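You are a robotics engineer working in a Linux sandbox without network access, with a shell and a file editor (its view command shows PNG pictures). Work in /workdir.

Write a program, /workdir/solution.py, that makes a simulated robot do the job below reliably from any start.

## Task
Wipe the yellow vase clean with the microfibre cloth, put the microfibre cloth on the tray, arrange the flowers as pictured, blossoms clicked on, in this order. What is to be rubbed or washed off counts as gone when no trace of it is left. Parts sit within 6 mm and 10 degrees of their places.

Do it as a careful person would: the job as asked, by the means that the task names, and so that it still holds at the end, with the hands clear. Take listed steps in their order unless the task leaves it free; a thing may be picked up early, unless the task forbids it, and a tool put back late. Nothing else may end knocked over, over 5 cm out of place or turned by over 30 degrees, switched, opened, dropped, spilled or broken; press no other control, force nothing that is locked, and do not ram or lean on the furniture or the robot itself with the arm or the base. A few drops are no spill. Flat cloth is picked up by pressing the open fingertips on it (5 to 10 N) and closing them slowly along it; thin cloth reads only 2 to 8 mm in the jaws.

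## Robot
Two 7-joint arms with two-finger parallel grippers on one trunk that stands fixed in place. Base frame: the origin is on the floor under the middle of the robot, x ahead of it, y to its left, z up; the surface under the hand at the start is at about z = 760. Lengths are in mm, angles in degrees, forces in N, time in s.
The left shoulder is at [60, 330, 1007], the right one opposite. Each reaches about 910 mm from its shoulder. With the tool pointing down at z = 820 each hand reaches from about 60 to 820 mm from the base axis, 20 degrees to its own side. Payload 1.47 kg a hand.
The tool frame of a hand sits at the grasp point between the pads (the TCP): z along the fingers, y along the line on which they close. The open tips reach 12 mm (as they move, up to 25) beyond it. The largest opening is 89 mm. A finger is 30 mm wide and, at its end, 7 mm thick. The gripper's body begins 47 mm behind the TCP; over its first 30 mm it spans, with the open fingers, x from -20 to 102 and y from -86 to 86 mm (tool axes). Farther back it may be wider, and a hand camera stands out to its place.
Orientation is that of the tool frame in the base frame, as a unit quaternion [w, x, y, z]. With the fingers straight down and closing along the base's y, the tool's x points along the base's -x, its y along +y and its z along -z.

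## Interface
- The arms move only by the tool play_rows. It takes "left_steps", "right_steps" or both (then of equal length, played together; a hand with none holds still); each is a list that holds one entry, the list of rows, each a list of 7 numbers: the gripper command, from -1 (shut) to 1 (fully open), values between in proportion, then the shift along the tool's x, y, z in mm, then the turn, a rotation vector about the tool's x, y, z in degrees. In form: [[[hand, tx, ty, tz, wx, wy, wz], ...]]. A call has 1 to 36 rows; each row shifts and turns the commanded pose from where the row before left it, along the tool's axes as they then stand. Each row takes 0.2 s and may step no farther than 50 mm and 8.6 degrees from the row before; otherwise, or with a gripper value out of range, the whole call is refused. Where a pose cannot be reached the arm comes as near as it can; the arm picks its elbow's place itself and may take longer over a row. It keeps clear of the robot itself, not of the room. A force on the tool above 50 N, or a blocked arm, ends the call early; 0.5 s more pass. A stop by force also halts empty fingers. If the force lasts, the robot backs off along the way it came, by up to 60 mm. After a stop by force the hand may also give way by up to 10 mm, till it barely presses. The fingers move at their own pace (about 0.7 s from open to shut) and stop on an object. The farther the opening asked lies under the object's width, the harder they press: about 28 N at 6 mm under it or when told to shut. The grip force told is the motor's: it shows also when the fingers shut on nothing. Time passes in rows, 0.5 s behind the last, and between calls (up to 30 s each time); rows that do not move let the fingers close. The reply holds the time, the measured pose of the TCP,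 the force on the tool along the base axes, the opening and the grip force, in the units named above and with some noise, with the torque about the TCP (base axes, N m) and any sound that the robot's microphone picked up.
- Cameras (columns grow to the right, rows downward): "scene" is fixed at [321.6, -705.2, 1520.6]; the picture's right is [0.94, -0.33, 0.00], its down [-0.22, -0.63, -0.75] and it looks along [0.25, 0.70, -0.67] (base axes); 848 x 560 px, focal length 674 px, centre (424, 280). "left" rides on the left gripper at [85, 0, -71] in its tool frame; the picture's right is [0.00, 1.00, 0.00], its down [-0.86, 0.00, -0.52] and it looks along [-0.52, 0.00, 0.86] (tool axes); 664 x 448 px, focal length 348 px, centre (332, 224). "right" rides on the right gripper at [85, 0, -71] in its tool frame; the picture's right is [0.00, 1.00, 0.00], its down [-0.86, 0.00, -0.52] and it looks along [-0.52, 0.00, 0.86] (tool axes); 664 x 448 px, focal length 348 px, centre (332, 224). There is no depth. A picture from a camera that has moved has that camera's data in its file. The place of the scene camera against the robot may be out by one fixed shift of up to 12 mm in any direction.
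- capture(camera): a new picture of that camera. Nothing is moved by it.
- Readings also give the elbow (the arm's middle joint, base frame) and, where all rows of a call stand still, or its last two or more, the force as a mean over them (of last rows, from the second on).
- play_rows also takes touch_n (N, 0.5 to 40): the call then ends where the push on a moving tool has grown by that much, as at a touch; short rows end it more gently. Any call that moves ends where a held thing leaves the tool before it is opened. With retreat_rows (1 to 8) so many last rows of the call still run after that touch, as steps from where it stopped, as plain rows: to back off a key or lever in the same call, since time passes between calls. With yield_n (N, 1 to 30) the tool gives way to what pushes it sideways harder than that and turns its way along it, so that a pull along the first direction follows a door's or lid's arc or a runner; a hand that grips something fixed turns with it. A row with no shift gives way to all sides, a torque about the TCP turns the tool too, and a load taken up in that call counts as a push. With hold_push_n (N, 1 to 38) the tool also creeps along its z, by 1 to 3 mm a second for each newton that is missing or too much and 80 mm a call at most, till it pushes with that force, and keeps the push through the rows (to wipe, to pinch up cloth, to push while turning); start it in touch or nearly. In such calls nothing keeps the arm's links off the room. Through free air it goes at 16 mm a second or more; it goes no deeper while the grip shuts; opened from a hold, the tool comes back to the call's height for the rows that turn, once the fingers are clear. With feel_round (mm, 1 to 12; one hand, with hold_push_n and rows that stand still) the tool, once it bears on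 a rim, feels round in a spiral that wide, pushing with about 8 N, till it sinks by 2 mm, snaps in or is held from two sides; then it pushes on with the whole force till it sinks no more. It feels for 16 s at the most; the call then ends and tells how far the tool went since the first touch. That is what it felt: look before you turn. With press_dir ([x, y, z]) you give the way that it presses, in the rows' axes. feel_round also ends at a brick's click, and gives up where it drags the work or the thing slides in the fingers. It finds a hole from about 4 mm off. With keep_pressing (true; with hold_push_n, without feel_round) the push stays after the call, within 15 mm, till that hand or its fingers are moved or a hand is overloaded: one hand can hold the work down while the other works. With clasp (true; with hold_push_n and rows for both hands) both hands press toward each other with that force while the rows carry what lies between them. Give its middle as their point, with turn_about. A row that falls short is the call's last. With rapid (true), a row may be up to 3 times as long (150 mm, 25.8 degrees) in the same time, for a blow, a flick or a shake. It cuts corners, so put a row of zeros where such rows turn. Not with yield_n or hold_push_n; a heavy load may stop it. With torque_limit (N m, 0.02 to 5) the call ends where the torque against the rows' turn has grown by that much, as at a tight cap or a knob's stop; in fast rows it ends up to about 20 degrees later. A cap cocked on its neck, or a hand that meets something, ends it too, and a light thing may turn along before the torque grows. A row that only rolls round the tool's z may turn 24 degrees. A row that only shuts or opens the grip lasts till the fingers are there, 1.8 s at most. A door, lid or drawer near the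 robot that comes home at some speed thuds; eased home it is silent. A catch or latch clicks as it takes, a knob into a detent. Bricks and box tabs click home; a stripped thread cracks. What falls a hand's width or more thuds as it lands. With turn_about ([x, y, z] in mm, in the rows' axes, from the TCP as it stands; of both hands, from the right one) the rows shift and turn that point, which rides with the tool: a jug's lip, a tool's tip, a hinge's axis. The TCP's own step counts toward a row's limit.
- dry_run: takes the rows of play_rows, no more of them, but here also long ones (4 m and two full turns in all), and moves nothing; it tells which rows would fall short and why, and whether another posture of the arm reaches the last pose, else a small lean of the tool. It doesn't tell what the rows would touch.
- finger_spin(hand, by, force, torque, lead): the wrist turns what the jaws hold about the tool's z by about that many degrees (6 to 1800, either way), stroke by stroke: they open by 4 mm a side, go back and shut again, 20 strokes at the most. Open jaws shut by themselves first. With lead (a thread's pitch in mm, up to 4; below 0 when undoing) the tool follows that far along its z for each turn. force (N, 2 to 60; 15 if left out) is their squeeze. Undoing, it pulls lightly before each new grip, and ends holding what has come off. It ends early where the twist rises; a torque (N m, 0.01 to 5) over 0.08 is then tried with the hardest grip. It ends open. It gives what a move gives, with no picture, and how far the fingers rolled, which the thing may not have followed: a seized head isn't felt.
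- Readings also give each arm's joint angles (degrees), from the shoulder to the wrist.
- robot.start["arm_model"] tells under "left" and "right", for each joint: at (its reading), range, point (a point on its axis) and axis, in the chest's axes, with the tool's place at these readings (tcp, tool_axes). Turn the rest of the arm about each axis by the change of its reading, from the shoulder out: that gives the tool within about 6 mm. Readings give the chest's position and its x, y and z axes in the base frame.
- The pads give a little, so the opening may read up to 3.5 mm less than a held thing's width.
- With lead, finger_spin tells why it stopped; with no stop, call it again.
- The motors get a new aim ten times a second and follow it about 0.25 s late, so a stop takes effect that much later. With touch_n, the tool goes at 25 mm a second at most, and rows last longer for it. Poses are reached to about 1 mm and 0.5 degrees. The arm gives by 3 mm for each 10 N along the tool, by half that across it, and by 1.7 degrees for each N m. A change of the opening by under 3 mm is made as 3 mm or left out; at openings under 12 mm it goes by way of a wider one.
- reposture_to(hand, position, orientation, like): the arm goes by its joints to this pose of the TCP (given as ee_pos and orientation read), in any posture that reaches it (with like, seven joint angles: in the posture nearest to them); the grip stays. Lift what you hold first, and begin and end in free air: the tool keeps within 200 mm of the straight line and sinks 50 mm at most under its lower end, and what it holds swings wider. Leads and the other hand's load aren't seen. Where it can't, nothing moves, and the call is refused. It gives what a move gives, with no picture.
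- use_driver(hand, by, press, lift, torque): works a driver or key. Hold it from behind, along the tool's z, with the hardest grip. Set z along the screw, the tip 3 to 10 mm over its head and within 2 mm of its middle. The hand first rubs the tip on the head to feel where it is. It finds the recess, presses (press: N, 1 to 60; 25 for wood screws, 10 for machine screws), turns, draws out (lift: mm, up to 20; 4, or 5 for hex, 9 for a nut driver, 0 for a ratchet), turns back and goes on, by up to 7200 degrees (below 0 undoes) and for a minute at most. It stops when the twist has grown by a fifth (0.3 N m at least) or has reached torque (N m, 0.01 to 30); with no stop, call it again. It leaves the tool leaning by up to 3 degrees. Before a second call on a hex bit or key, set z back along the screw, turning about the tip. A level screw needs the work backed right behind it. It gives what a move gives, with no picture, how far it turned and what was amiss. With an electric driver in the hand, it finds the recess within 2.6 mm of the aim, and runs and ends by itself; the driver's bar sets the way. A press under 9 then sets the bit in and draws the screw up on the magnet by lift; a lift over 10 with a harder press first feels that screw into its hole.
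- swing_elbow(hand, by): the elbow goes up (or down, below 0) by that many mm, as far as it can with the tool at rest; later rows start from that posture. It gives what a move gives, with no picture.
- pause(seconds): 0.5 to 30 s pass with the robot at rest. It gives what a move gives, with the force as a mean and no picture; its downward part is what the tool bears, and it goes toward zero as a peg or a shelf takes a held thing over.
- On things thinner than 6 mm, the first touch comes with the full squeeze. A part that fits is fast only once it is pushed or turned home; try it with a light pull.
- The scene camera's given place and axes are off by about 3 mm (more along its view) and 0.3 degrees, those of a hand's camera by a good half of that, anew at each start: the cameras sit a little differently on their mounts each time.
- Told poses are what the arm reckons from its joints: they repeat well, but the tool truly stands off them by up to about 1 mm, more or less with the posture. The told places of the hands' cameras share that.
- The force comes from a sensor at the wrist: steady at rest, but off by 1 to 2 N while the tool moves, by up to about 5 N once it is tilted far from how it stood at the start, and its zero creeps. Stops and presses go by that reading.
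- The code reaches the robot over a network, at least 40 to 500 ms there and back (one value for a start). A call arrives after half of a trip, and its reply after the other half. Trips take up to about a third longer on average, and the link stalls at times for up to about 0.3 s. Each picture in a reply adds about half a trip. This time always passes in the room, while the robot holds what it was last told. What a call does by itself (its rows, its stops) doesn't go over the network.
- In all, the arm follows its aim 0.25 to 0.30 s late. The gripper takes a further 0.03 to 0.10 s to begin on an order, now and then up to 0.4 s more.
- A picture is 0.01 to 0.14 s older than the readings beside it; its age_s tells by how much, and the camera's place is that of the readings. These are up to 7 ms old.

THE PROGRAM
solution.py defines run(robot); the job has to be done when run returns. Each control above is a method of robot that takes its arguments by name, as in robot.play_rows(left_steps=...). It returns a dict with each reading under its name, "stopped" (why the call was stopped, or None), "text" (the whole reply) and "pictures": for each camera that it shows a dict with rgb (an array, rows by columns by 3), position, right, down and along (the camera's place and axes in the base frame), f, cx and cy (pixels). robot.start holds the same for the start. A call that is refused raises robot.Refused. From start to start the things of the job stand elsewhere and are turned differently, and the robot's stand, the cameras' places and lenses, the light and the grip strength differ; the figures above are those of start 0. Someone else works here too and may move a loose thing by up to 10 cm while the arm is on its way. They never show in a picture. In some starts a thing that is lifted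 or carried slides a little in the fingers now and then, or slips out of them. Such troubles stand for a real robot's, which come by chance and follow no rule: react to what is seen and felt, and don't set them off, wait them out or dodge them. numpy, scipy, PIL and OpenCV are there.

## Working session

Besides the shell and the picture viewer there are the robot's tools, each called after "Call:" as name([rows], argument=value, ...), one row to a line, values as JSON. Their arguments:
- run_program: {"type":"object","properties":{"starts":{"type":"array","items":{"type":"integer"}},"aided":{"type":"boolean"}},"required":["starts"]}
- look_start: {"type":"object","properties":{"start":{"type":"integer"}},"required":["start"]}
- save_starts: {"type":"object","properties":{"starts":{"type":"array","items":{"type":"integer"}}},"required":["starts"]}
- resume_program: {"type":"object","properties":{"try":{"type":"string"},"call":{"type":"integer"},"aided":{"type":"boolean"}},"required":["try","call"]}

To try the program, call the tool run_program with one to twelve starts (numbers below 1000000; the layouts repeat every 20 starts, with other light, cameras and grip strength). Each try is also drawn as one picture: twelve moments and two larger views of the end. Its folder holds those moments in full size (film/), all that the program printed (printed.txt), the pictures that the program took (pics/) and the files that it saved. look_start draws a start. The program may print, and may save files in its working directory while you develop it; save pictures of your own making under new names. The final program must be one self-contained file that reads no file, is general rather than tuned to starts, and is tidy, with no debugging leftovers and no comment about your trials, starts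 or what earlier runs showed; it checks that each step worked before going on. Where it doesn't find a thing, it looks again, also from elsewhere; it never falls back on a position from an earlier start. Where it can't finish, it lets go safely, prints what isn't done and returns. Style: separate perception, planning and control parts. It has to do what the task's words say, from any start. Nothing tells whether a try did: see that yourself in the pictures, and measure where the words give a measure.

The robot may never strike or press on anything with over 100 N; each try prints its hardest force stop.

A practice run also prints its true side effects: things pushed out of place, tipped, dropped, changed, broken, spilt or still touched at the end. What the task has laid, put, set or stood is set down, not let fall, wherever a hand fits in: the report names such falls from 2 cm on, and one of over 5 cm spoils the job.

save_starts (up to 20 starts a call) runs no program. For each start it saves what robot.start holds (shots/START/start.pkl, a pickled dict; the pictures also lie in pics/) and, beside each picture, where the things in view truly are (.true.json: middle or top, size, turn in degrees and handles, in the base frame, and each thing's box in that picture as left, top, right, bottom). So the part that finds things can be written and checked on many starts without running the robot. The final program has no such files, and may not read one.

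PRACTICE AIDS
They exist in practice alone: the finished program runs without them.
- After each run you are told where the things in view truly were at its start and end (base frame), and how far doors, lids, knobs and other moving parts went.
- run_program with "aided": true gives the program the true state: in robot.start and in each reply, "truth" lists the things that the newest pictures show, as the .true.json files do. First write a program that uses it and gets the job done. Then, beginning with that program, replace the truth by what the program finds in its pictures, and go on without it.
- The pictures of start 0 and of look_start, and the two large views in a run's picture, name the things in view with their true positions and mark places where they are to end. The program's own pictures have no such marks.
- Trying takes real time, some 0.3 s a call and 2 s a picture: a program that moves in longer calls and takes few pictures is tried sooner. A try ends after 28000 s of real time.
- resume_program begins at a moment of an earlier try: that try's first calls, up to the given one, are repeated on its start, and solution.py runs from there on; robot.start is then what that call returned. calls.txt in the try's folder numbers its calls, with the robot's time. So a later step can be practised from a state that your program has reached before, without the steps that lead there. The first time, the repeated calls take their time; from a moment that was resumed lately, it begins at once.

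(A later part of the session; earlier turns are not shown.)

```bash
cd /workdir; cat src/h_job.py
```

```text
# =============================================================================
# Control: wiping the vase
# =============================================================================
class Wiper:
    """Wipes the vase with one hand while the other one holds it, and lays the cloth on the tray."""

    MARK, TRACE = 40.0, 5.0  # mm2 of stain that count as a mark, and as a trace of one

    def __init__(self, cell):
        self.cell, self.clean, self.cloth_away = cell, False, False
        self.turned = 0.0   # how far the vase has been turned
        self.wiped = None   # the mark as it lay before that
        self.passes = 0

    def advance(self):
        """Do the next thing that is left of the wiping."""
        for arm in self.cell.arms.values():
            if arm.held:
                return self.lay_cloth(arm)
        if self.clean:
            back = np.clip(wrap(VASE_FRONT - self.wiped.azimuth), -20, 20) - self.turned if self.wiped else 0.0
            return self.turn_vase(back) if abs(back) > 1 else self.check_cloth()
        mark = self.find_trace() if self.passes else self.inspect()
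        self.clean = mark is None
        if mark:
            self.wiped = self.wiped or replace(mark, azimuth=mark.azimuth - self.turned)
            hold, start, wipe = self.cell.planner().wipe(mark)
            turning = wrap(wipe.facing - mark.azimuth)
            return self.turn_vase(turning) if abs(turning) > 1 else self.rub(hold, start, wipe)
        return None

    def watch_vase(self, views, azimuth):
        """Add a view of the vase from about that side, and find the vase in the views."""
        cell, scene = self.cell, self.cell.scene
        arm = cell.face(origin(scene.vase) + 75 * Z, azimuth, 45, 230)
        if arm:
            views.append(cell.look(arm, origin(scene.vase)))
            place, score = find_vase(views, origin(scene.vase))
            if score < FAINT:
                raise Lost("the vase is not where it was seen")
            scene.vase = place

    def inspect(self):
        """Look at the vase from one side after the other till a whole mark shows; gives that mark."""
        views, mark = [], None
        for offset in (25, -25, 70, -70, 125, -125, 180):
            self.watch_vase(views, (self.wiped.azimuth + self.turned if self.wiped else 180.0) + offset)
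            mark, seen = find_mark(views, self.cell.scene.vase, self.MARK)
            if mark and len(views) > 1 and covered(seen, mark):
                break
        return mark

    def find_trace(self):
        """What is left of the mark that was wiped, or None."""
        views, mark = [], replace(self.wiped, azimuth=self.wiped.azimuth + self.turned)
        for offset in (20, -20, 0, 45, -45):
            self.watch_vase(views, mark.azimuth + offset)
            trace, seen = find_mark(views, self.cell.scene.vase, self.TRACE, mark)
            if len(views) > 1 and covered(seen, mark):
                return trace
        raise Trouble("the wiped spot is not seen")

    def hold_vase(self, arm, plan):
        """Take the vase by its rim."""
        cell, scene = self.cell, self.cell.scene
        cell.travel(arm, plan.joints)
        place, score = fit([cell.look(arm, origin(scene.vase))], VASE_LOOK, scene.vase, (2, 2, 0, 0, 0, 0))
        if score < FAINT:
            raise Lost("the vase is not where it was seen")
        tool, scene.vase = shifted(plan.tool, origin(place) - origin(scene.vase)), place
        arm.go(backed(tool, 25))
        if arm.touch(tool, 5, step=5):
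            raise Lost("the hand meets the vase too soon")
        if not VASE_RIM_WIDTHS[0] < arm.grip(0) < VASE_RIM_WIDTHS[1]:
            self.let_go(arm)
            raise Lost("the vase's rim is not in the fingers")

    @staticmethod
    def let_go(arm):
        arm.grip(FULL_OPENING)
        arm.refuge = backed(arm.aim, HOVER)
        arm.go(arm.refuge)

    def turn_vase(self, turning):
        """Turn the vase where it stands."""
        cell = self.cell
        for share in (1, 0.5, 0.25):
            plan = cheapest(cell.planner().rim(side, share * turning) for side in SIDES)
            if plan:
                break
        else:
            raise Trouble("the vase cannot be turned")
        arm = cell.call(plan.side)
        arm.grip(FULL_OPENING)
        self.hold_vase(arm, plan)
        axis, start = pose(origin(cell.scene.vase)), arm.tool
        try:
            arm.go(*(axis @ turn(Z, np.linspace(0, share * turning, 11)[1:]) @ inverse(axis) @ arm.aim))
        finally:
            self.turned += azimuth_of(carry(pose(axes=arm.tool[:3, :3] @ start[:3, :3].T), X))
            self.let_go(arm)

    def rub(self, hold, start, wipe):
        """Rub over the mark with the cloth, harder at each pass, while the other hand holds the vase."""
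        cell, height = self.cell, wipe.mark.height
        hand, keeper = cell.call(start.side), cell.arms[hold.side]
        keeper.grip(FULL_OPENING)
        self.pinch_cloth(hand)
        cell.travel(hand, start.joints)
        self.hold_vase(keeper, hold)
        try:
            wipe.foot = origin(cell.scene.vase)
            hand.go(wipe.ready(), wipe.tool(0, height, 38))
            if not hand.touch(wipe.tool(0, height, 0), 3, step=5):
                raise Trouble("the cloth does not meet the vase")
            offset = dot(origin(hand.tool) - origin(wipe.tool(0, height, 0)), heading(wipe.facing, 15))
            depth, self.passes = min(3 + 2 * self.passes, 9), self.passes + 1
            if not hand.move(*wipe.strokes((-1, 0, 1), offset - depth),
                             *wipe.strokes((0.5, 1.5, -0.5, -1.5, 0), offset - depth - 2),
                             wipe.tool(0, height, offset + 20), hand.refuge):
                raise Trouble(f"the wiping hand was stopped: {hand.stopped}")
        finally:
            cell.withdraw(hand)
            self.let_go(keeper)

    def pinch_cloth(self, arm):
        cell, scene = self.cell, self.cell.scene
        arm.grip(BY_FOLD.opening)
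        for _ in range(5):
            if scene.cloth is None:
                break
            toward = unit((arm.kinematics.points[0] - scene.cloth) * (1, 1, 0))
            points = scene.cloth + np.outer((0, 12, 24), toward) + (scene.ground.height(scene.cloth) - TABLE_Z) * Z
            plan = cell.planner().cloth(arm.side, points)
            if plan is None:
                raise Trouble("the cloth is out of reach")
            cell.travel(arm, plan.joints)
            before, scene.cloth = scene.cloth, find_cloth([cell.look(arm, scene.cloth)])[0]
            if scene.cloth is None or norm(scene.cloth - before) > 12:
                continue
            arm.go(shifted(plan.tool, 22 * Z))
            if arm.touch(shifted(plan.tool, -16 * Z), 4, step=5):
                commands = [*(2 * np.linspace(52, 4, 7) / FULL_OPENING - 1), -1]
                arm.play([[command, 0, 0, 0, 0, 0, 0] for command in commands], hold_push_n=7)
                arm.command, arm.aim = -1.0, arm.tool
                arm.go(arm.refuge)
                if BY_FOLD.widths[0] < arm.opening < BY_FOLD.widths[1]:
                    arm.held, scene.cloth = Held(Part("cloth", pose(30 * Z)), BY_FOLD), None
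                    return
            arm.go(arm.refuge, opening=BY_FOLD.opening)
        raise Lost("the cloth is not picked up")

    def lay_cloth(self, arm):
        cell, scene = self.cell, self.cell.scene
        points = carry(scene.ground.tray, np.array([(-15, 0, 5), (-30, 15, 5), (-50, 30, 5), (-75, 45, 5)], float))
        plan = cell.planner().cloth(arm.side, points)
        if plan is None:
            raise Trouble("the tray is out of reach")
        cell.travel(cell.call(arm.side), plan.joints)
        arm.go(shifted(plan.tool, 22 * Z), step=30)
        arm.touch(shifted(plan.tool, -5 * Z), 3, step=5)
        scene.cloth = origin(arm.release().place) * (1, 1, 0) + TABLE_Z * Z
        arm.go(arm.refuge)

    def check_cloth(self):
        """Make sure that the cloth lies on the tray, and pick it up if it does not."""
        cell, scene = self.cell, self.cell.scene
        arm = cell.face(origin(scene.ground.tray), 170, 65, 330)
        scene.cloth = find_cloth([cell.look(arm)])[0] if arm else scene.cloth
        if scene.cloth is None:
            raise Lost("the cloth is not seen")
        self.cloth_away = (np.abs(carry(inverse(scene.ground.tray), scene.cloth))[:2]
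                           < TRAY_SIZE[:2] / 2 - CLOTH_RADIUS).all()
        if not self.cloth_away:
            plan = cheapest(cell.planner().cloth(side, scene.cloth[None]) for side in SIDES)
            if plan is None:
                raise Trouble("the cloth is out of reach")
            self.pinch_cloth(cell.call(plan.side))


# =============================================================================
# Control: building the posy
# =============================================================================
class Florist:
    """Mounts the holder, the sprigs and the blossoms."""

    def __init__(self, cell):
        self.cell, self.reviewed = cell, False
        self.unheard = set()  # tubes whose blossoms were pressed on without a click

    def advance(self, kind, tube):
        """Do the next thing that brings a part of that kind to its tube."""
        cell = self.cell
        arm = next((arm for arm in cell.arms.values() if arm.held), None)
        if arm is None:
            return self.pick(kind, tube)
        if arm.held.part.kind == kind and arm.held.grip.use == "pass":
            plans = cell.planner().handover(arm.side, arm.held, tube)
            if plans:
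                return self.hand_over(arm, *plans)
        elif arm.held.part.kind == kind and arm.held.grip.use == "mount":
            plan = cell.planner().put(arm.side, arm.held, tube)
            if plan:
                cell.travel(cell.call(arm.side), plan.joints)
                return {"holder": self.seat, "sprig": self.plant}.get(kind, self.click)(arm, plan, tube)
        return self.set_down(arm)

    def pick(self, kind, tube):
        """Take up the handiest part of that kind, unless a closer look calls for another plan."""
        cell, scene = self.cell, self.cell.scene
        parts = [part for part in scene.loose if part.kind == kind]
        first = cell.planner().pick(parts, tube) if parts else None
        if first is None:
            raise Lost(f"no {NAMES[kind]} is seen within reach")
        arm, part = cell.call(first.side), first.part
        arm.grip(first.grip.opening)
        cell.travel(arm, first.joints)
        ahead = carry(inverse(arm.aim), part.middle())[0] - 5
        cell.relocate(views_of(cell.peek(arm, part.middle(), [(ahead, 45), (ahead, -45)])), part)
        plan = cell.planner().pick([part], tube)
        if plan is None or plan.side != arm.side or arm.error(backed(plan.tool, HOVER)) > 80:
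            return
        if plan.grip is not first.grip:
            arm.grip(plan.grip.opening)
        cell.travel(arm, plan.joints)
        look = PART_LOOKS[kind]
        if match([cell.look(arm, part.middle())], look, part.place) < 0.4 * match(part.views[-1:], look, part.place):
            return
        for other in scene.loose:  # the fingers may disturb them
            other.views = []
        scene.misses.append(plan.tool)
        self.close_in(arm, plan.tool)
        arm.seize(part, plan.grip)
        scene.misses.pop()
        scene.loose.remove(part)
        arm.refuge = shifted(arm.aim, lift_of(part))
        arm.go(arm.refuge, step=20)

    @staticmethod
    def close_in(arm, tool):
        """Bring the open fingers around a part."""
        arm.go(backed(tool, 24))
        if arm.touch(tool, 4, step=5):
            if dot(origin(tool) - origin(arm.tool), axis_of(tool)) > 3:
                raise Trouble(f"the {arm.side} fingers meet something on their way")
            arm.move(backed(arm.aim, 1))

    def hand_over(self, giver, showing, taking):
        """Pass the sprig to the other hand, which takes it by the bud; if that fails, lay it down."""
        cell, taker, grip = self.cell, giver.partner, giver.held.grip
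        cell.park(taker)
        cell.travel(giver, showing.joints)
        taker.grip(BY_BUD.opening)
        cell.travel(taker, taking.joints)
        try:
            views = views_of(cell.peek(taker, carry(giver.load().place, BUD_TOP * Z), 40 * CROSS[:3]))
            place, score = track(views, BUD_LOOK, giver.load().place, np.add(grip.slack, (1, 1, 1, 1, 0, 0)),
                                 grip.heights[0], axis_of(giver.tool, 1))
            if score < SURE_OF_BUD:
                raise Trouble("the bud is not made out in the hand")
            giver.held.part.place = inverse(giver.tool) @ place
            tool = nearest(place @ BY_BUD.holds(np.arange(360.0), taking.lean), taking.tool)
            if norm(turn_between(tool, taking.tool)) > 15:
                return
            self.close_in(taker, tool)
            taker.seize(giver.load(), BY_BUD)
        except Trouble:
            cell.withdraw(taker)
            self.set_down(giver)
            raise
        giver.release()
        taker.refuge, giver.refuge = taker.aim, backed(giver.aim, HOVER)
        giver.go(giver.refuge)

    def set_down(self, arm):
        """Set what the hand holds on a free spot of the table."""
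        cell = self.cell
        if arm.held.part.kind in BLOSSOM_LOOKS:
            part = find_held([(cell.look(arm), arm.tool)], arm.held.part, arm.held.grip)
            arm.held.part = part if part.score > CLEAR else arm.held.part
        plan = cell.planner().rest(arm.side, arm.held)
        if plan is None:
            raise Trouble(f"there is no room to set the {NAMES[arm.held.part.kind]} down")
        cell.travel(cell.call(arm.side), plan.joints)
        arm.go(shifted(plan.tool, 14 * Z))
        arm.touch(shifted(plan.tool, -6 * Z), 2.5, step=3)
        cell.scene.loose.append(arm.release())
        arm.go(backed(arm.aim, 40), arm.refuge)

    def study(self, arm, target, offsets):
        """Measure how the part sits in the waiting hand; gives views of the target with that part blanked out."""
        seen = self.cell.peek(arm, target, offsets)
        part = find_held(seen, arm.held.part, arm.held.grip)
        if part.score < CLEAR:
            self.set_down(arm)
            raise Trouble(f"the {NAMES[part.kind]} is not made out in the hand")
        arm.held.part = part
        return [view.without(part_pieces([Part(part.kind, tool @ part.place)])) for view, tool in seen]

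    def aim_at(self, arm, plan, tube):
        """The tool pose that mounts the part as it now sits, or None if that is far from the planned one."""
        seats = self.cell.scene.seats(arm.held.part.kind, tube)
        if arm.held.part.kind != "holder":
            seats = seats[0] @ turn(Z, np.arange(360.0))
        tool = nearest(seats @ inverse(arm.held.part.place), plan.tool)
        near = norm(origin(tool) - origin(plan.tool)) < 20 and norm(turn_between(tool, plan.tool)) < 10
        return tool if near else None

    def seat(self, arm, plan, tube):
        """Set the holder into the vase."""
        cell, scene = self.cell, self.cell.scene
        views = self.study(arm, origin(scene.vase) + 100 * Z, 55 * CROSS)
        place, score = max(fit(views, VASE_LOOK, scene.vase, (3, 3, 0, 0, 0, 0)), find_vase(views, origin(scene.vase)),
                           key=lambda found: found[1])
        if score < FAINT:
            self.set_down(arm)
            raise Lost("the vase is not where it was seen")
        scene.vase = place
        tool = self.aim_at(arm, plan, tube)
        if tool is None:
            return
        arm.go(shifted(tool, 32 * Z))
        arm.touch(shifted(tool, -6 * Z), 4)
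        if dot(origin(arm.tool) - origin(tool), Z) > 5:
            raise Trouble("the holder catches on the vase's rim")
        holder = arm.release()
        arm.refuge = backed(arm.aim, HOVER)
        arm.go(arm.refuge)
        holder = refit_part(views_of(cell.peek(arm, holder.middle(), 40 * CROSS[::2])), holder)
        if holder.score < CLEAR:
            raise Lost("the holder is not seen in the vase")
        if abs(origin(holder.place)[2] - TABLE_Z - HOLDER_SEAT) > 5 or angle_between(axis_of(holder.place), Z) > 7:
            scene.loose.append(holder)
            raise Trouble("the holder does not sit straight")
        scene.put_holder(holder.place)

    @staticmethod
    def feel_in(arm, tool, out, depth, offsets, force):
        """Bring a peg and its hole together along the direction out, trying the sideways offsets in turn.

        At the tool pose they are home, so deep inside each other. A stop at the hole's rim calls for
        the next offset; any other stop, or none, means that the aim is far off.
        """
        across = frame(np.zeros(3), out, axis_of(tool, 0))[:3, :2]
        for offset in offsets @ across.T:
            start, goal = shifted(tool, offset + (depth + 5) * out), shifted(tool, offset - 7 * out)
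            arm.go(start)
            met = arm.touch(goal, force, step=force)  # the lighter the touch, the shorter the rows
            short = dot(origin(arm.tool) - origin(tool), out)
            if met and short < min(depth / 2, 5):
                return
            arm.move(start, step=20)
            if not met or short < depth - 6:
                break
        raise Trouble(f"the {NAMES[arm.held.part.kind]} does not find its seat")

    def plant(self, arm, plan, tube):
        """Stick the sprig's stem into its tube."""
        cell, scene = self.cell, self.cell.scene
        if not cell.follow_posy(self.study(arm, origin(scene.holder), 55 * CROSS)):
            self.set_down(arm)
            raise Lost("the holder is not where it was seen")
        tool, seat = self.aim_at(arm, plan, tube), scene.seats("sprig", tube)[0]
        if tool is None:
            return
        self.feel_in(arm, tool, axis_of(seat), SPRIG_SINKS, 2.5 * PROBES[:5], 3.0)
        arm.release()
        scene.sprigs[tube] = inverse(scene.holder) @ seat
        arm.refuge = backed(arm.aim, 40)
        arm.go(arm.refuge)
        self.review([tube], arm)

    def click(self, arm, plan, tube):
        """Press the blossom onto the peg of its sprig."""
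        cell, scene = self.cell, self.cell.scene
        views = self.study(arm, carry(scene.sprig(tube).place, BUD_TOP * Z), 35 * CROSS)
        if not self.follow(views, tube):
            cell.follow_posy(views)
            if not self.follow(views, tube, SURE):
                self.set_down(arm)
                self.review([tube])
                raise Trouble("the bud is not seen from the hand")
        tool, sprig = self.aim_at(arm, plan, tube), scene.sprig(tube).place
        if tool is None:
            return
        arm.heard = ""
        self.feel_in(arm, tool, axis_of(sprig), PEG_SINKS, 1.6 * PROBES, 2.0)
        clicked = self.press_home(arm, tube, (15, 18))
        roll = azimuth_of(axis_of(inverse(sprig) @ arm.release().place, 0))
        scene.blossoms[tube] = pose(BUD_TOP * Z) @ turn(Z, roll)
        arm.refuge = backed(arm.aim, 40)
        arm.go(arm.refuge)
        self.review([tube], arm)
        if not clicked:
            self.nudge(tube)

    def press_home(self, arm, tube, forces):
        """Press on the blossom with one force after the other; tells whether it has clicked."""
        scene = self.cell.scene
        # Aimed at the vase's belly, the push tips neither the holder nor the vase.
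        push = origin(scene.vase) + 55 * Z - carry(scene.sprig(tube).place, BUD_TOP * Z)
        for force in forces:
            if "snap" not in arm.heard:
                arm.press(force, push)
        return "snap" in arm.heard

    def nudge(self, tube):
        """Press a blossom that has not clicked with the shut fingertips, which cannot slide on it."""
        cell = self.cell
        self.unheard.add(tube)
        plan = cheapest(cell.planner().nudge(side, tube) for side in SIDES)
        if plan:
            arm = cell.call(plan.side)
            cell.travel(arm, plan.joints)
            arm.grip(0)
            arm.heard = ""
            arm.go(backed(plan.tool, 4))
            if arm.touch(backed(plan.tool, -14), 2, step=2) and self.press_home(arm, tube, (20, 26)):
                self.unheard.remove(tube)
            arm.go(arm.refuge)
            self.review([tube], arm)

    def follow(self, views, tube, least=SURE_OF_BUD):
        """Whether the views show the blossom of that tube in its place, or else its bud; notes where the bud is."""
        scene = self.cell.scene
        if tube in scene.blossoms:
            known = scene.blossom(tube)
            found = refit_part(views, known, 1.3)
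            return found.score > CLEAR and norm(found.middle() - known.middle()) < 12
        place = find_planted(views, scene.sprig(tube), scene.seats("sprig", tube)[0], least)
        if place is not None:
            scene.sprigs[tube] = inverse(scene.holder) @ place
        return place is not None

    def review(self, tubes, arm=None):
        """Make sure of what was last mounted in the tubes: from the waiting hand, if any, and then from elsewhere."""
        cell, scene = self.cell, self.cell.scene
        for azimuth in (180, 120, 240):
            target = np.mean([carry(scene.sprig(tube).place, BUD_TOP * Z) for tube in tubes], axis=0)
            arm = arm or cell.face(target, azimuth, 70, 200)
            if arm:
                views = views_of(cell.peek(arm, target, 35 * CROSS[:3]))
                tubes = [tube for tube in tubes if not self.follow(views, tube)]
                if tubes and cell.follow_posy(views):
                    tubes = [tube for tube in tubes if not self.follow(views, tube)]
            if not tubes:
                return
            arm = None
        for tube in tubes:
            del (scene.blossoms if tube in scene.blossoms else scene.sprigs)[tube]
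        raise Lost("a flower is not seen in its place")


# =============================================================================
# Control: the job
# =============================================================================
class Job:
    """Takes the steps in their order, and recovers from troubles as long as there is hope."""

    def __init__(self, robot):
        self.cell = Cell(robot)
        self.wiper, self.florist = Wiper(self.cell), Florist(self.cell)
        self.lost, self.checked = True, False

    def next_step(self):
        """The name of the first step that is not done and the call that takes it further, or None."""
        if not self.wiper.cloth_away:
            return "wiping", self.wiper.advance
        for step in self.cell.scene.steps_left():
            return step, lambda: self.mount(*step)
        return None if self.checked else ("check", self.check)

    def mount(self, kind, tube):
        scene = self.cell.scene
        idle = not any(arm.held for arm in self.cell.arms.values())
        if idle and self.cell.fresh != kind and not any(part.kind == kind and part.score > SURE for part in scene.loose):
            self.cell.survey()  # what lay over the part may be gone by now
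        self.florist.advance(kind, tube)

    def check(self):
        """Look whether all still holds."""
        self.florist.review(list(self.cell.scene.blossoms))
        self.wiper.check_cloth()
        self.checked = self.wiper.cloth_away

    def work(self):
        calls, troubles = collections.Counter(), collections.Counter()
        while self.next_step():
            name, advance = self.next_step()
            calls[name] += 1
            if calls[name] > 30 or troubles[name] > 7:
                return
            try:
                for arm in self.cell.arms.values():
                    self.cell.withdraw(arm)
                if self.lost:
                    self.cell.survey()
                    self.lost = False
                advance()
            except Trouble as trouble:
                print(f"Trouble: {trouble}.")
                self.lost |= isinstance(trouble, Lost)
                troubles[name] += 1

    def finish(self):
        """Put down whatever a hand still holds and take the hands away."""
        for arm in self.cell.arms.values():
            for _ in range(3):
                try:
                    self.cell.withdraw(arm)
                    if arm.held:
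                        (self.wiper.lay_cloth if arm.held.grip is BY_FOLD else self.florist.set_down)(arm)
                    self.cell.park(arm)
                    break
                except Trouble as trouble:
                    print(f"Trouble: {trouble}.")

    def report(self):
        scene = self.cell.scene
        left = ["wiping the vase"] * (not self.wiper.clean) + ["the cloth on the tray"] * (not self.wiper.cloth_away)
        left += [f"mounting a {NAMES[kind]}" for kind, _ in scene.steps_left()] if scene else ["the posy"]
        left += [f"the click of a {NAMES[blossom_colour(tube)]}" for tube in self.florist.unheard]
        print("Not done: " + "; ".join(left) + "." if left else "Done.")


def run(robot):
    job = Job(robot)
    job.work()
    job.finish()
    job.report()
```

```bash
cd /workdir; cat src/g_cell.py src/d_plan.py
```

```text
# =============================================================================
# Control: both arms in the scene
# =============================================================================
# Where each hand's camera stands for a survey, and the spot of the table that it looks at.
SURVEY = {"left": [((400, 300), (350, 280)), ((640, 260), (670, 270)), ((620, 40), (620, 40)), ((380, 60), (310, 60))],
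          "right": [((340, -120), (280, -120)), ((580, -130), (580, -130)), ((570, -340), (570, -340)),
                    ((340, -340), (290, -370))]}
SURVEY_HEIGHT = 1200.0
CROSS = np.array([(0, 1), (1, 0), (0, -1), (-1, 0)], float)  # ways for a hand to step aside, along its x and y
PROBES = np.vstack([(0, 0), CROSS[[1, 3, 0, 2]], 1.1 * np.array([(1, 1), (-1, -1), (1, -1), (-1, 1)]), 2 * CROSS[1::2]])


def views_of(seen):
    return [view for view, _ in seen]


class Cell:
    """Gets the arms about the table and keeps the scene up to date."""

    def __init__(self, robot):
        self.robot, self.scene, self.surveys = robot, None, 0
        self.fresh = None  # the kind of part that was next to be mounted at the last survey
        self.arms = {side: Arm(robot, side) for side in SIDES}
        self.arms["left"].partner, self.arms["right"].partner = self.arms["right"], self.arms["left"]

    def planner(self):
        return Planner(self.scene, {side: arm.kinematics for side, arm in self.arms.items()},
                       {side: arm.joints for side, arm in self.arms.items()})

    def reach(self, arm):
        things = self.scene.obstacles() if self.scene else UNSEEN_TABLE
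        return Reach(arm.kinematics, arm.hand(), things + ball_obstacles(*arm.partner.balls()))

    def travel(self, arm, joints):
        arm.parked = False
        beyond_table = (lambda points: self.scene.ground.inside(points) < 40) if arm.held else None
        for stop in self.reach(arm).path(arm.joints, joints, 25, beyond_table):
            arm.swing(stop)

    def park(self, arm):
        if not arm.parked:
            self.travel(arm, parked(arm.kinematics, arm.side))
            arm.parked = True

    def call(self, side):
        """The arm of that side, with the other one out of its way."""
        self.park(self.arms[side].partner)
        return self.arms[side]

    def look(self, arm, target=None):
        """A view from the hand, without its fingers and without the other arm where that is before the target."""
        picture = self.robot.capture(camera=arm.side)["pictures"][arm.side]
        centres, radii = arm.partner.balls()
        depths = (centres - picture["position"]) @ picture["along"]
        limit = np.inf if target is None else (target - picture["position"]) @ picture["along"]
        balls = np.column_stack([centres, radii])[(depths > radii) & (depths < limit)]
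        return View(picture, [carry(arm.tool, piece) for piece in finger_pieces(arm.opening)] + ball_pieces(balls))

    def peek(self, arm, target, offsets):
        """Views of the target with their tool poses: from about these offsets of the hand, and from where it waits."""
        reach, here, seen = self.reach(arm), arm.aim, []
        least = min(12.0, reach.gap(arm.joints)[0] - 1)
        x_shares, backs, y_shares = grid((1, 0.5, 0), (0, 25, 60), (1, 0.6))
        for x, y in offsets:
            steps = np.stack([x * x_shares, y * y_shares, -backs], 1)
            stages = [here @ pose(share * steps) for share in (0.35, 0.7, 1)]
            feasible = np.isfinite(reach.rate(stages, least, arm.joints)[1]) & (norm(steps[:, :2]) > 0)
            if feasible.any():
                arm.go(*[here] * bool(seen), stages[-1][feasible.argmax()])
                seen.append((self.look(arm, target), arm.tool))
        arm.go(here)
        seen.append((self.look(arm, target), arm.tool))
        return seen

    def face(self, target, azimuth, elevation, distance):
        """Bring the camera that gets there best to see the target from about that direction; gives its arm or None."""
        plan = cheapest(self.planner().view(side, arm.hand(), target, azimuth, elevation, distance)
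                        for side, arm in self.arms.items())
        if plan is None:
            return None
        arm = self.call(plan.side)
        self.travel(arm, plan.joints)
        return arm

    def overview(self):
        """Views of the whole table from above; each time from somewhere else."""
        shift, views = 55 * heading(130.0 * self.surveys) * (self.surveys > 0), []
        self.surveys += 1
        for side, stations in SURVEY.items():
            arm = self.call(side)
            for station, spot in stations:
                position = shift + (*station, SURVEY_HEIGHT)
                ahead = unit((position - arm.kinematics.points[0]) * (1, 1, 0)) + X
                sight = np.array([*spot, TABLE_Z]) + shift - position
                tools = shifted(frame(position, sight, np.cross(sight, ahead)) @ inverse(CAMERA_IN_TOOL), along(0, 40))
                joints, strain = self.reach(arm).rate([tools], 20)
                if np.isfinite(strain).any():
                    self.travel(arm, joints[np.isfinite(strain).argmax()])
                    views.append(self.look(arm))
        return views

    def survey(self):
        """Look over the table and find all that is not mounted yet."""
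        views = self.overview()
        scene = self.scene or Scene(None, None)
        scene.ground = Ground.find(views, scene.ground)
        if scene.holder is None:
            scene.vase, score = find_vase(views)
            if score < FAINT:
                raise Trouble("the vase is not seen")
        else:
            self.follow_posy(views)
        scene.cloth, scene.loose, self.scene = find_cloth(views)[0], [], scene
        kinds = [kind for kind, _ in scene.steps_left()]
        self.fresh = next(iter(kinds), None)
        for kind in dict.fromkeys(kinds):
            found = find_parts(blanked(views, scene.covers(kind)), kind, scene.spots_for(kind, 4),
                               kinds.count(kind) + (kind != "holder"))
            scene.loose += map(scene.ground.settle, found)
            views = blanked(views, part_pieces(found[:kinds.count(kind)]))

    def follow_posy(self, views):
        """Find the holder in the vase anew, at its place or nearby; tells whether it was found."""
        scene = self.scene

        def near(holder):
            flowers = part_pieces(replace(scene, holder=holder).flowers())
            return fit(blanked(views, flowers), HOLDER_LOOK, holder, (2.5, 2.5, 1, 0, 0, 3), 25)

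        place, score = near(scene.holder)
        if score < SURE:
            for part in find_parts(views, "holder", spots(4, origin(scene.vase), 130) + HOLDER_SEAT * Z, 1):
                seat = origin(part.place) * (1, 1, 0) + origin(scene.holder) * Z
                other = near(nearest(frame(seat, Z, axis_of(part.place, 0)) @ turn(Z, (0, 90, 180, 270)), scene.holder))
                place, score = other if other[1] > score + 0.05 else (place, score)
        if score > CLEAR:
            scene.put_holder(place)
        return score > CLEAR

    def relocate(self, views, part):
        """Find the loose part anew in close views, at its place or nearby."""
        scene = self.scene
        others = [other for other in scene.loose if other is not part and other.score > CLEAR
                  and norm(other.middle() - part.middle()) > 15]
        stand, score = fit(views, STAND_LOOK, scene.ground.stand, (4, 4, 0, 0, 0, 1.5))
        if score > SURE:
            scene.ground.stand = stand
        views = blanked(views, scene.covers(part.kind) + part_pieces(others))
        stayed = refit_part(views, part)
        for radius in (24, 132):
            found = find_parts(views, part.kind, scene.spots_for(part.kind, 3, part.middle(), radius), 1)
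            best = max([stayed, *found], key=lambda candidate: candidate.score)
            if best.score > CLEAR:
                break
        else:
            scene.loose.remove(part)
            raise (Lost if part.score > CLEAR else Trouble)(f"the {NAMES[part.kind]} is not where it was seen")
        if part.views and stayed.score > max(CLEAR, best.score - 0.08):  # the earlier close views still hold
            views = part.views + views
            best = refit_part(views, part)
        part.place, part.score, part.views = scene.ground.settle(best).place, best.score, views[-9:]

    @staticmethod
    def withdraw(arm):
        """Draw the hand back to where it last was in free air."""
        if arm.error(arm.refuge) > 5:
            arm.aim = arm.tool
            arm.move(arm.refuge, step=20, opening=None if arm.held else max(arm.opening, 14))


# =============================================================================
# Planning: kinematics, clearance and paths
# =============================================================================
class Kinematics:
    """Forward and inverse kinematics of one arm, for many poses at once."""

    LEVER = 300.0  # weighs turns against shifts

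    def __init__(self, start, side):
        model, chest = start["arm_model"][side], np.array(start["chest position"], float)
        self.rest = np.array(model["at"], float)
        self.limits = np.array(model["range"], float) + (6, -6)
        self.limits[3] = (32, 166)
        self.points = np.array(model["point"], float) + chest
        self.axes = unit(model["axis"])
        tool_axes = Rotation.from_matrix(np.array(model["tool_axes"], float).T).as_matrix()
        self.tool = pose(np.array(model["tcp"], float) + chest, tool_axes)
        self.skew = np.array([np.cross(np.eye(3), a) for a in self.axes])

    def forward(self, joints):
        """Tool poses, and a point on each joint's axis with that axis."""
        angles = np.radians(np.atleast_2d(joints) - self.rest)[..., None, None]
        count = len(angles)
        rotation, shift = np.tile(np.eye(3), (count, 1, 1)), np.zeros((count, 3))
        points, axes = np.empty((count, 7, 3)), np.empty((count, 7, 3))
        for i, skew in enumerate(self.skew):
            points[:, i], axes[:, i] = rotation @ self.points[i] + shift, rotation @ self.axes[i]
            rotation = rotation @ (np.eye(3) + np.sin(angles[:, i]) * skew
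                                   + (1 - np.cos(angles[:, i])) * (skew @ skew))
            shift = points[:, i] - rotation @ self.points[i]
        return pose(shift, rotation) @ self.tool, points, axes

    def _error(self, joints, goals):
        tool, points, axes = self.forward(joints)
        r = goals[..., :3, :3] @ tool[:, :3, :3].transpose(0, 2, 1)
        sine = (r[:, (2, 0, 1), (1, 2, 0)] - r[:, (1, 2, 0), (2, 0, 1)]) / 2
        angle = np.arctan2(norm(sine), (np.trace(r, axis1=1, axis2=2) - 1) / 2)
        error = np.hstack([(origin(goals) - origin(tool)) / self.LEVER, unit(sine) * angle[:, None]])
        levers = np.cross(axes, origin(tool)[:, None] - points) / self.LEVER
        return error, np.concatenate([levers, axes], 2).transpose(0, 2, 1)

    def follow(self, joints, goals, rounds=5, relax=0):
        """Joint angles near the given ones that reach the goals, and whether they do.

        During the first `relax` rounds the elbow and wrist also drift to an easy posture.
        """
        joints = np.array(np.atleast_2d(joints), float)
        for i in range(rounds):
            error, jacobian = self._error(joints, goals)
            wish = np.radians(joints) * (0, 0, -0.4, 0, -0.2, 0, 0) * (i < relax)
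            square = jacobian @ jacobian.transpose(0, 2, 1) + 4e-4 * np.eye(6)
            rest = error[..., None] - jacobian @ wish[..., None]
            step = np.degrees((jacobian.transpose(0, 2, 1) @ np.linalg.solve(square, rest))[..., 0] + wish)
            joints += step * np.minimum(1, 30 / np.maximum(np.abs(step).max(1), 1e-9))[:, None]
            if relax:
                joints[:, 6] = wrap(joints[:, 6])
            joints[:, :6] = np.clip(joints[:, :6], self.limits[:6, 0], self.limits[:6, 1])
        reached = norm(self._error(joints, goals)[0]) * self.LEVER < 1.0
        return joints, reached & (np.abs(joints[:, 6]) < self.limits[6, 1])

    def solve(self, goals):
        """Elbow-up joint angles for the goals, and whether they reach them."""
        wrist = carry(goals, -250.0 * Z) - self.points[0]
        joints = np.tile([0.0, -5.0, 0.0, 110.0, 0.0, 65.0, 0.0], (len(goals), 1))
        joints[:, 0] = azimuth_of(wrist) * np.sign(self.axes[0, 2])
        tool, _, axes = self.forward(joints)
        x_now, x_goal = axis_of(tool, 0), axis_of(goals, 0)
        joints[:, 6] = np.degrees(np.arctan2(dot(np.cross(x_now, x_goal), axes[:, 6]), dot(x_now, x_goal)))
        return self.follow(joints, goals, rounds=18, relax=12)

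    def strain(self, joints):
        """How awkward the postures are: 0 is easy, 1 is near some limit."""
        size = np.abs(joints)
        terms = [(size[:, 2] / 70) ** 2, (size[:, 4] / 110) ** 2, (size[:, 6] / 170) ** 8,
                 np.clip((58 - joints[:, 3]) / 24, 0, 1) ** 2, np.clip((joints[:, 3] - 150) / 16, 0, 1) ** 2,
                 np.clip(1 - size[:, 5] / 20, 0, 1) * (0.2 + size[:, 4] / 60)]
        return np.sum(terms, axis=0)

    def balls(self, joints, hand):
        """Centres and radii of balls that fill the hand (given in the tool frame) and the arm."""
        tool, points, axes = self.forward(joints)
        shoulder, elbow, wrist = points[:, 0], points[:, 3], points[:, 4]
        forearm = axes[:, 4] * np.sign(dot(axes[:, 4], elbow - wrist))[:, None]
        links = [wrist + d * forearm for d in (0, 70, 140, 210, 280)]
        links += [elbow + share * (shoulder - elbow) for share in (0, 0.33, 0.66, 1)]
        radii = (72, 62, 62, 62, 66, 95, 85, 85, 105)
        centres = np.concatenate([carry(tool, hand[:, :3]), np.stack(links, 1)], 1)
        return centres, np.concatenate([hand[:, 3], radii])


class Obstacles:
    """The table top with rods (two ends, radius) and boxes (pose, half sizes) on it."""

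    def __init__(self, rods=(), boxes=(), floor=TABLE_Z):
        self.rods, self.boxes, self.floor = list(rods), list(boxes), floor

    def __add__(self, other):
        return Obstacles(self.rods + other.rods, self.boxes + other.boxes, max(self.floor, other.floor))

    def near(self, point, radius):
        """Those of the obstacles that come so near to the point."""
        rods = [(a, b, r) for a, b, r in self.rods if norm(point - (a + b) / 2) < radius + r + norm(b - a) / 2]
        boxes = [box for box in self.boxes if Obstacles(boxes=[box], floor=0.0).distance(point) < radius]
        return Obstacles(rods, boxes, self.floor)

    def distance(self, points):
        """Distance of each point from the nearest surface."""
        flat = points.reshape(-1, 3).astype(np.float32)
        least = flat[:, 2] - self.floor
        if self.rods:
            starts, ends, radii = (np.array(v, np.float32) for v in zip(*self.rods))
            spans = ends - starts
            lengths = np.maximum(dot(spans, spans), 1e-6)
            centre = flat.mean(0)
            starts = starts - centre
            for i in range(0, len(flat), 8000):
                part = flat[i:i + 8000] - centre
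                along = part @ spans.T - dot(starts, spans)
                share = np.clip(along / lengths, 0, 1)
                square = (dot(part, part)[:, None] - 2 * part @ starts.T + dot(starts, starts)
                          - share * (2 * along - share * lengths))
                gaps = np.sqrt(np.maximum(square, 0)) - radii
                least[i:i + 8000] = np.minimum(least[i:i + 8000], gaps.min(1))
        for place, half in self.boxes:
            excess = np.abs(carry(inverse(place), flat)) - half
            least = np.minimum(least, norm(np.maximum(excess, 0)) + np.minimum(excess.max(1), 0))
        return least.reshape(points.shape[:-1])

    def clearance(self, centres, radii):
        """The least gap around each set of balls."""
        return (self.distance(centres) - radii).min(-1)


def ball_obstacles(centres, radii):
    return Obstacles([(c, c, r) for c, r in zip(centres, radii)])


@dataclass
class Reach:
    """What one arm can do among the obstacles, with the hand as it is (balls in the tool frame)."""
    kinematics: Kinematics
    hand: np.ndarray
    obstacles: Obstacles

    def hand_gap(self, tools):
        return self.obstacles.clearance(carry(tools, self.hand[:, :3]), self.hand[:, 3])

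    def gap(self, joints):
        return self.obstacles.clearance(*self.kinematics.balls(joints, self.hand))

    def rate(self, stages, least_gap, joints=None):
        """Judge candidates that pass through the stacks of tool poses in turn.

        Returns the joint angles at the first stage and the worst strain on the way,
        which is infinite where a candidate does not work.
        """
        first, strain = np.zeros((len(stages[0]), 7)), np.full(len(stages[0]), np.inf)
        alive = np.arange(len(strain))
        for stage in reversed(stages):
            if len(alive):
                alive = alive[self.hand_gap(stage[alive]) >= least_gap]
        if not len(alive):
            return first, strain
        if joints is None:
            joints, good = self.kinematics.solve(stages[0][alive])
        else:
            joints, good = self.kinematics.follow(np.tile(joints, (len(alive), 1)), stages[0][alive], 8)
        first[alive], worst = joints, self.kinematics.strain(joints)
        for stage in stages[1:]:
            before = joints
            joints, reached = self.kinematics.follow(joints, stage[alive])
            good &= reached & (np.abs(joints - before).max(1) < 35)
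            worst = np.maximum(worst, self.kinematics.strain(joints))
        if good.any():
            good[good] = np.minimum(self.gap(joints[good]), self.gap(first[alive[good]])) >= least_gap - 0.2
        strain[alive[good]] = worst[good]
        return first, strain

    def _waypoints(self, start, goal):
        """Postures above and around the two ends, and high ones between them."""
        nodes = []
        for joints in (start, goal):
            tool = self.kinematics.forward(joints)[0][0]
            inward = unit((self.kinematics.points[0] - origin(tool)) * (1, 1, 0))
            up, back, side = grid((0, 60, 130, 220, 320), (-80, 0, 80, 170), (-120, 0, 120))
            offsets = up[:, None] * Z + back[:, None] * inward + side[:, None] * np.cross(Z, inward)
            tools = np.vstack([shifted(tool, offsets), backed(tool, np.array([40.0, 90.0, 150.0]))])
            found, good = self.kinematics.follow(np.tile(joints, (len(tools), 1)), tools, 8)
            nodes += list(found[good])
        for joints in np.linspace(start, goal, 4):
            nodes += [(joints[0], shoulder, 0, elbow, 0, wrist, joints[6])
                      for shoulder, elbow, wrist in ((-30, 120, 90), (-15, 95, 100), (0, 70, 95), (-15, 110, 55))]
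        return np.array(nodes)

    def path(self, start, goal, margin, shun=None):
        """Joint angles to pass through from start to goal, keeping the margin where the ends allow.

        shun tells of points whether the hand had better not stop there.
        """
        ends, weights = np.array([start, goal]), np.array([1, 1, 1, 0.8, 0.5, 0.5, 0.3])
        end_tools, end_gaps = self.kinematics.forward(ends)[0], self.gap(ends)

        def snag(a, b):
            """The posture between the two that lacks the most room, or None."""
            way = np.linspace(a, b, int(np.abs(a - b) @ weights / 2.5) + 3)
            for joints in (way[::5], way):
                away = norm(origin(self.kinematics.forward(joints)[0])[:, None] - origin(end_tools))
                need = np.minimum(margin, (end_gaps - 3 + np.maximum(0.15, 0.15 - end_gaps / 40) * away).min(1))
                lack = need - self.gap(joints)
                if lack.max() > 0:
                    return joints[lack.argmax()]
            return None

        if snag(start, goal) is None:
            return [goal]
        nodes = self._waypoints(start, goal)
        nodes = np.vstack([ends, nodes[self.gap(nodes) >= margin]])
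        spans = (nodes - nodes[:, None]) * weights
        lengths, checked = norm(spans) + 15, np.zeros(spans.shape[:2], bool)
        if shun:
            lengths += 150 * shun(origin(self.kinematics.forward(nodes)[0]))
        for _ in range(500):
            distance, before = csgraph.dijkstra(lengths, indices=0, return_predecessors=True)
            if not np.isfinite(distance[1]):
                break
            route = [1]
            while route[0]:
                route.insert(0, before[route[0]])
            for a, b in zip(route, route[1:]):
                blocked = None if checked[a, b] else snag(nodes[a], nodes[b])
                checked[a, b] = True
                if blocked is not None:  # steps that pass near the snag become dearer too
                    to_snag = ((blocked - nodes) * weights)[:, None]
                    share = np.clip(dot(to_snag, spans) / (dot(spans, spans) + 1e-9), 0, 1)
                    lengths[(norm(to_snag - share[..., None] * spans) < 10) & ~checked] += 30
                    lengths[a, b] = 0
                    break
            else:
                return list(nodes[route[1:]])
        raise Trouble("no clear path")
```

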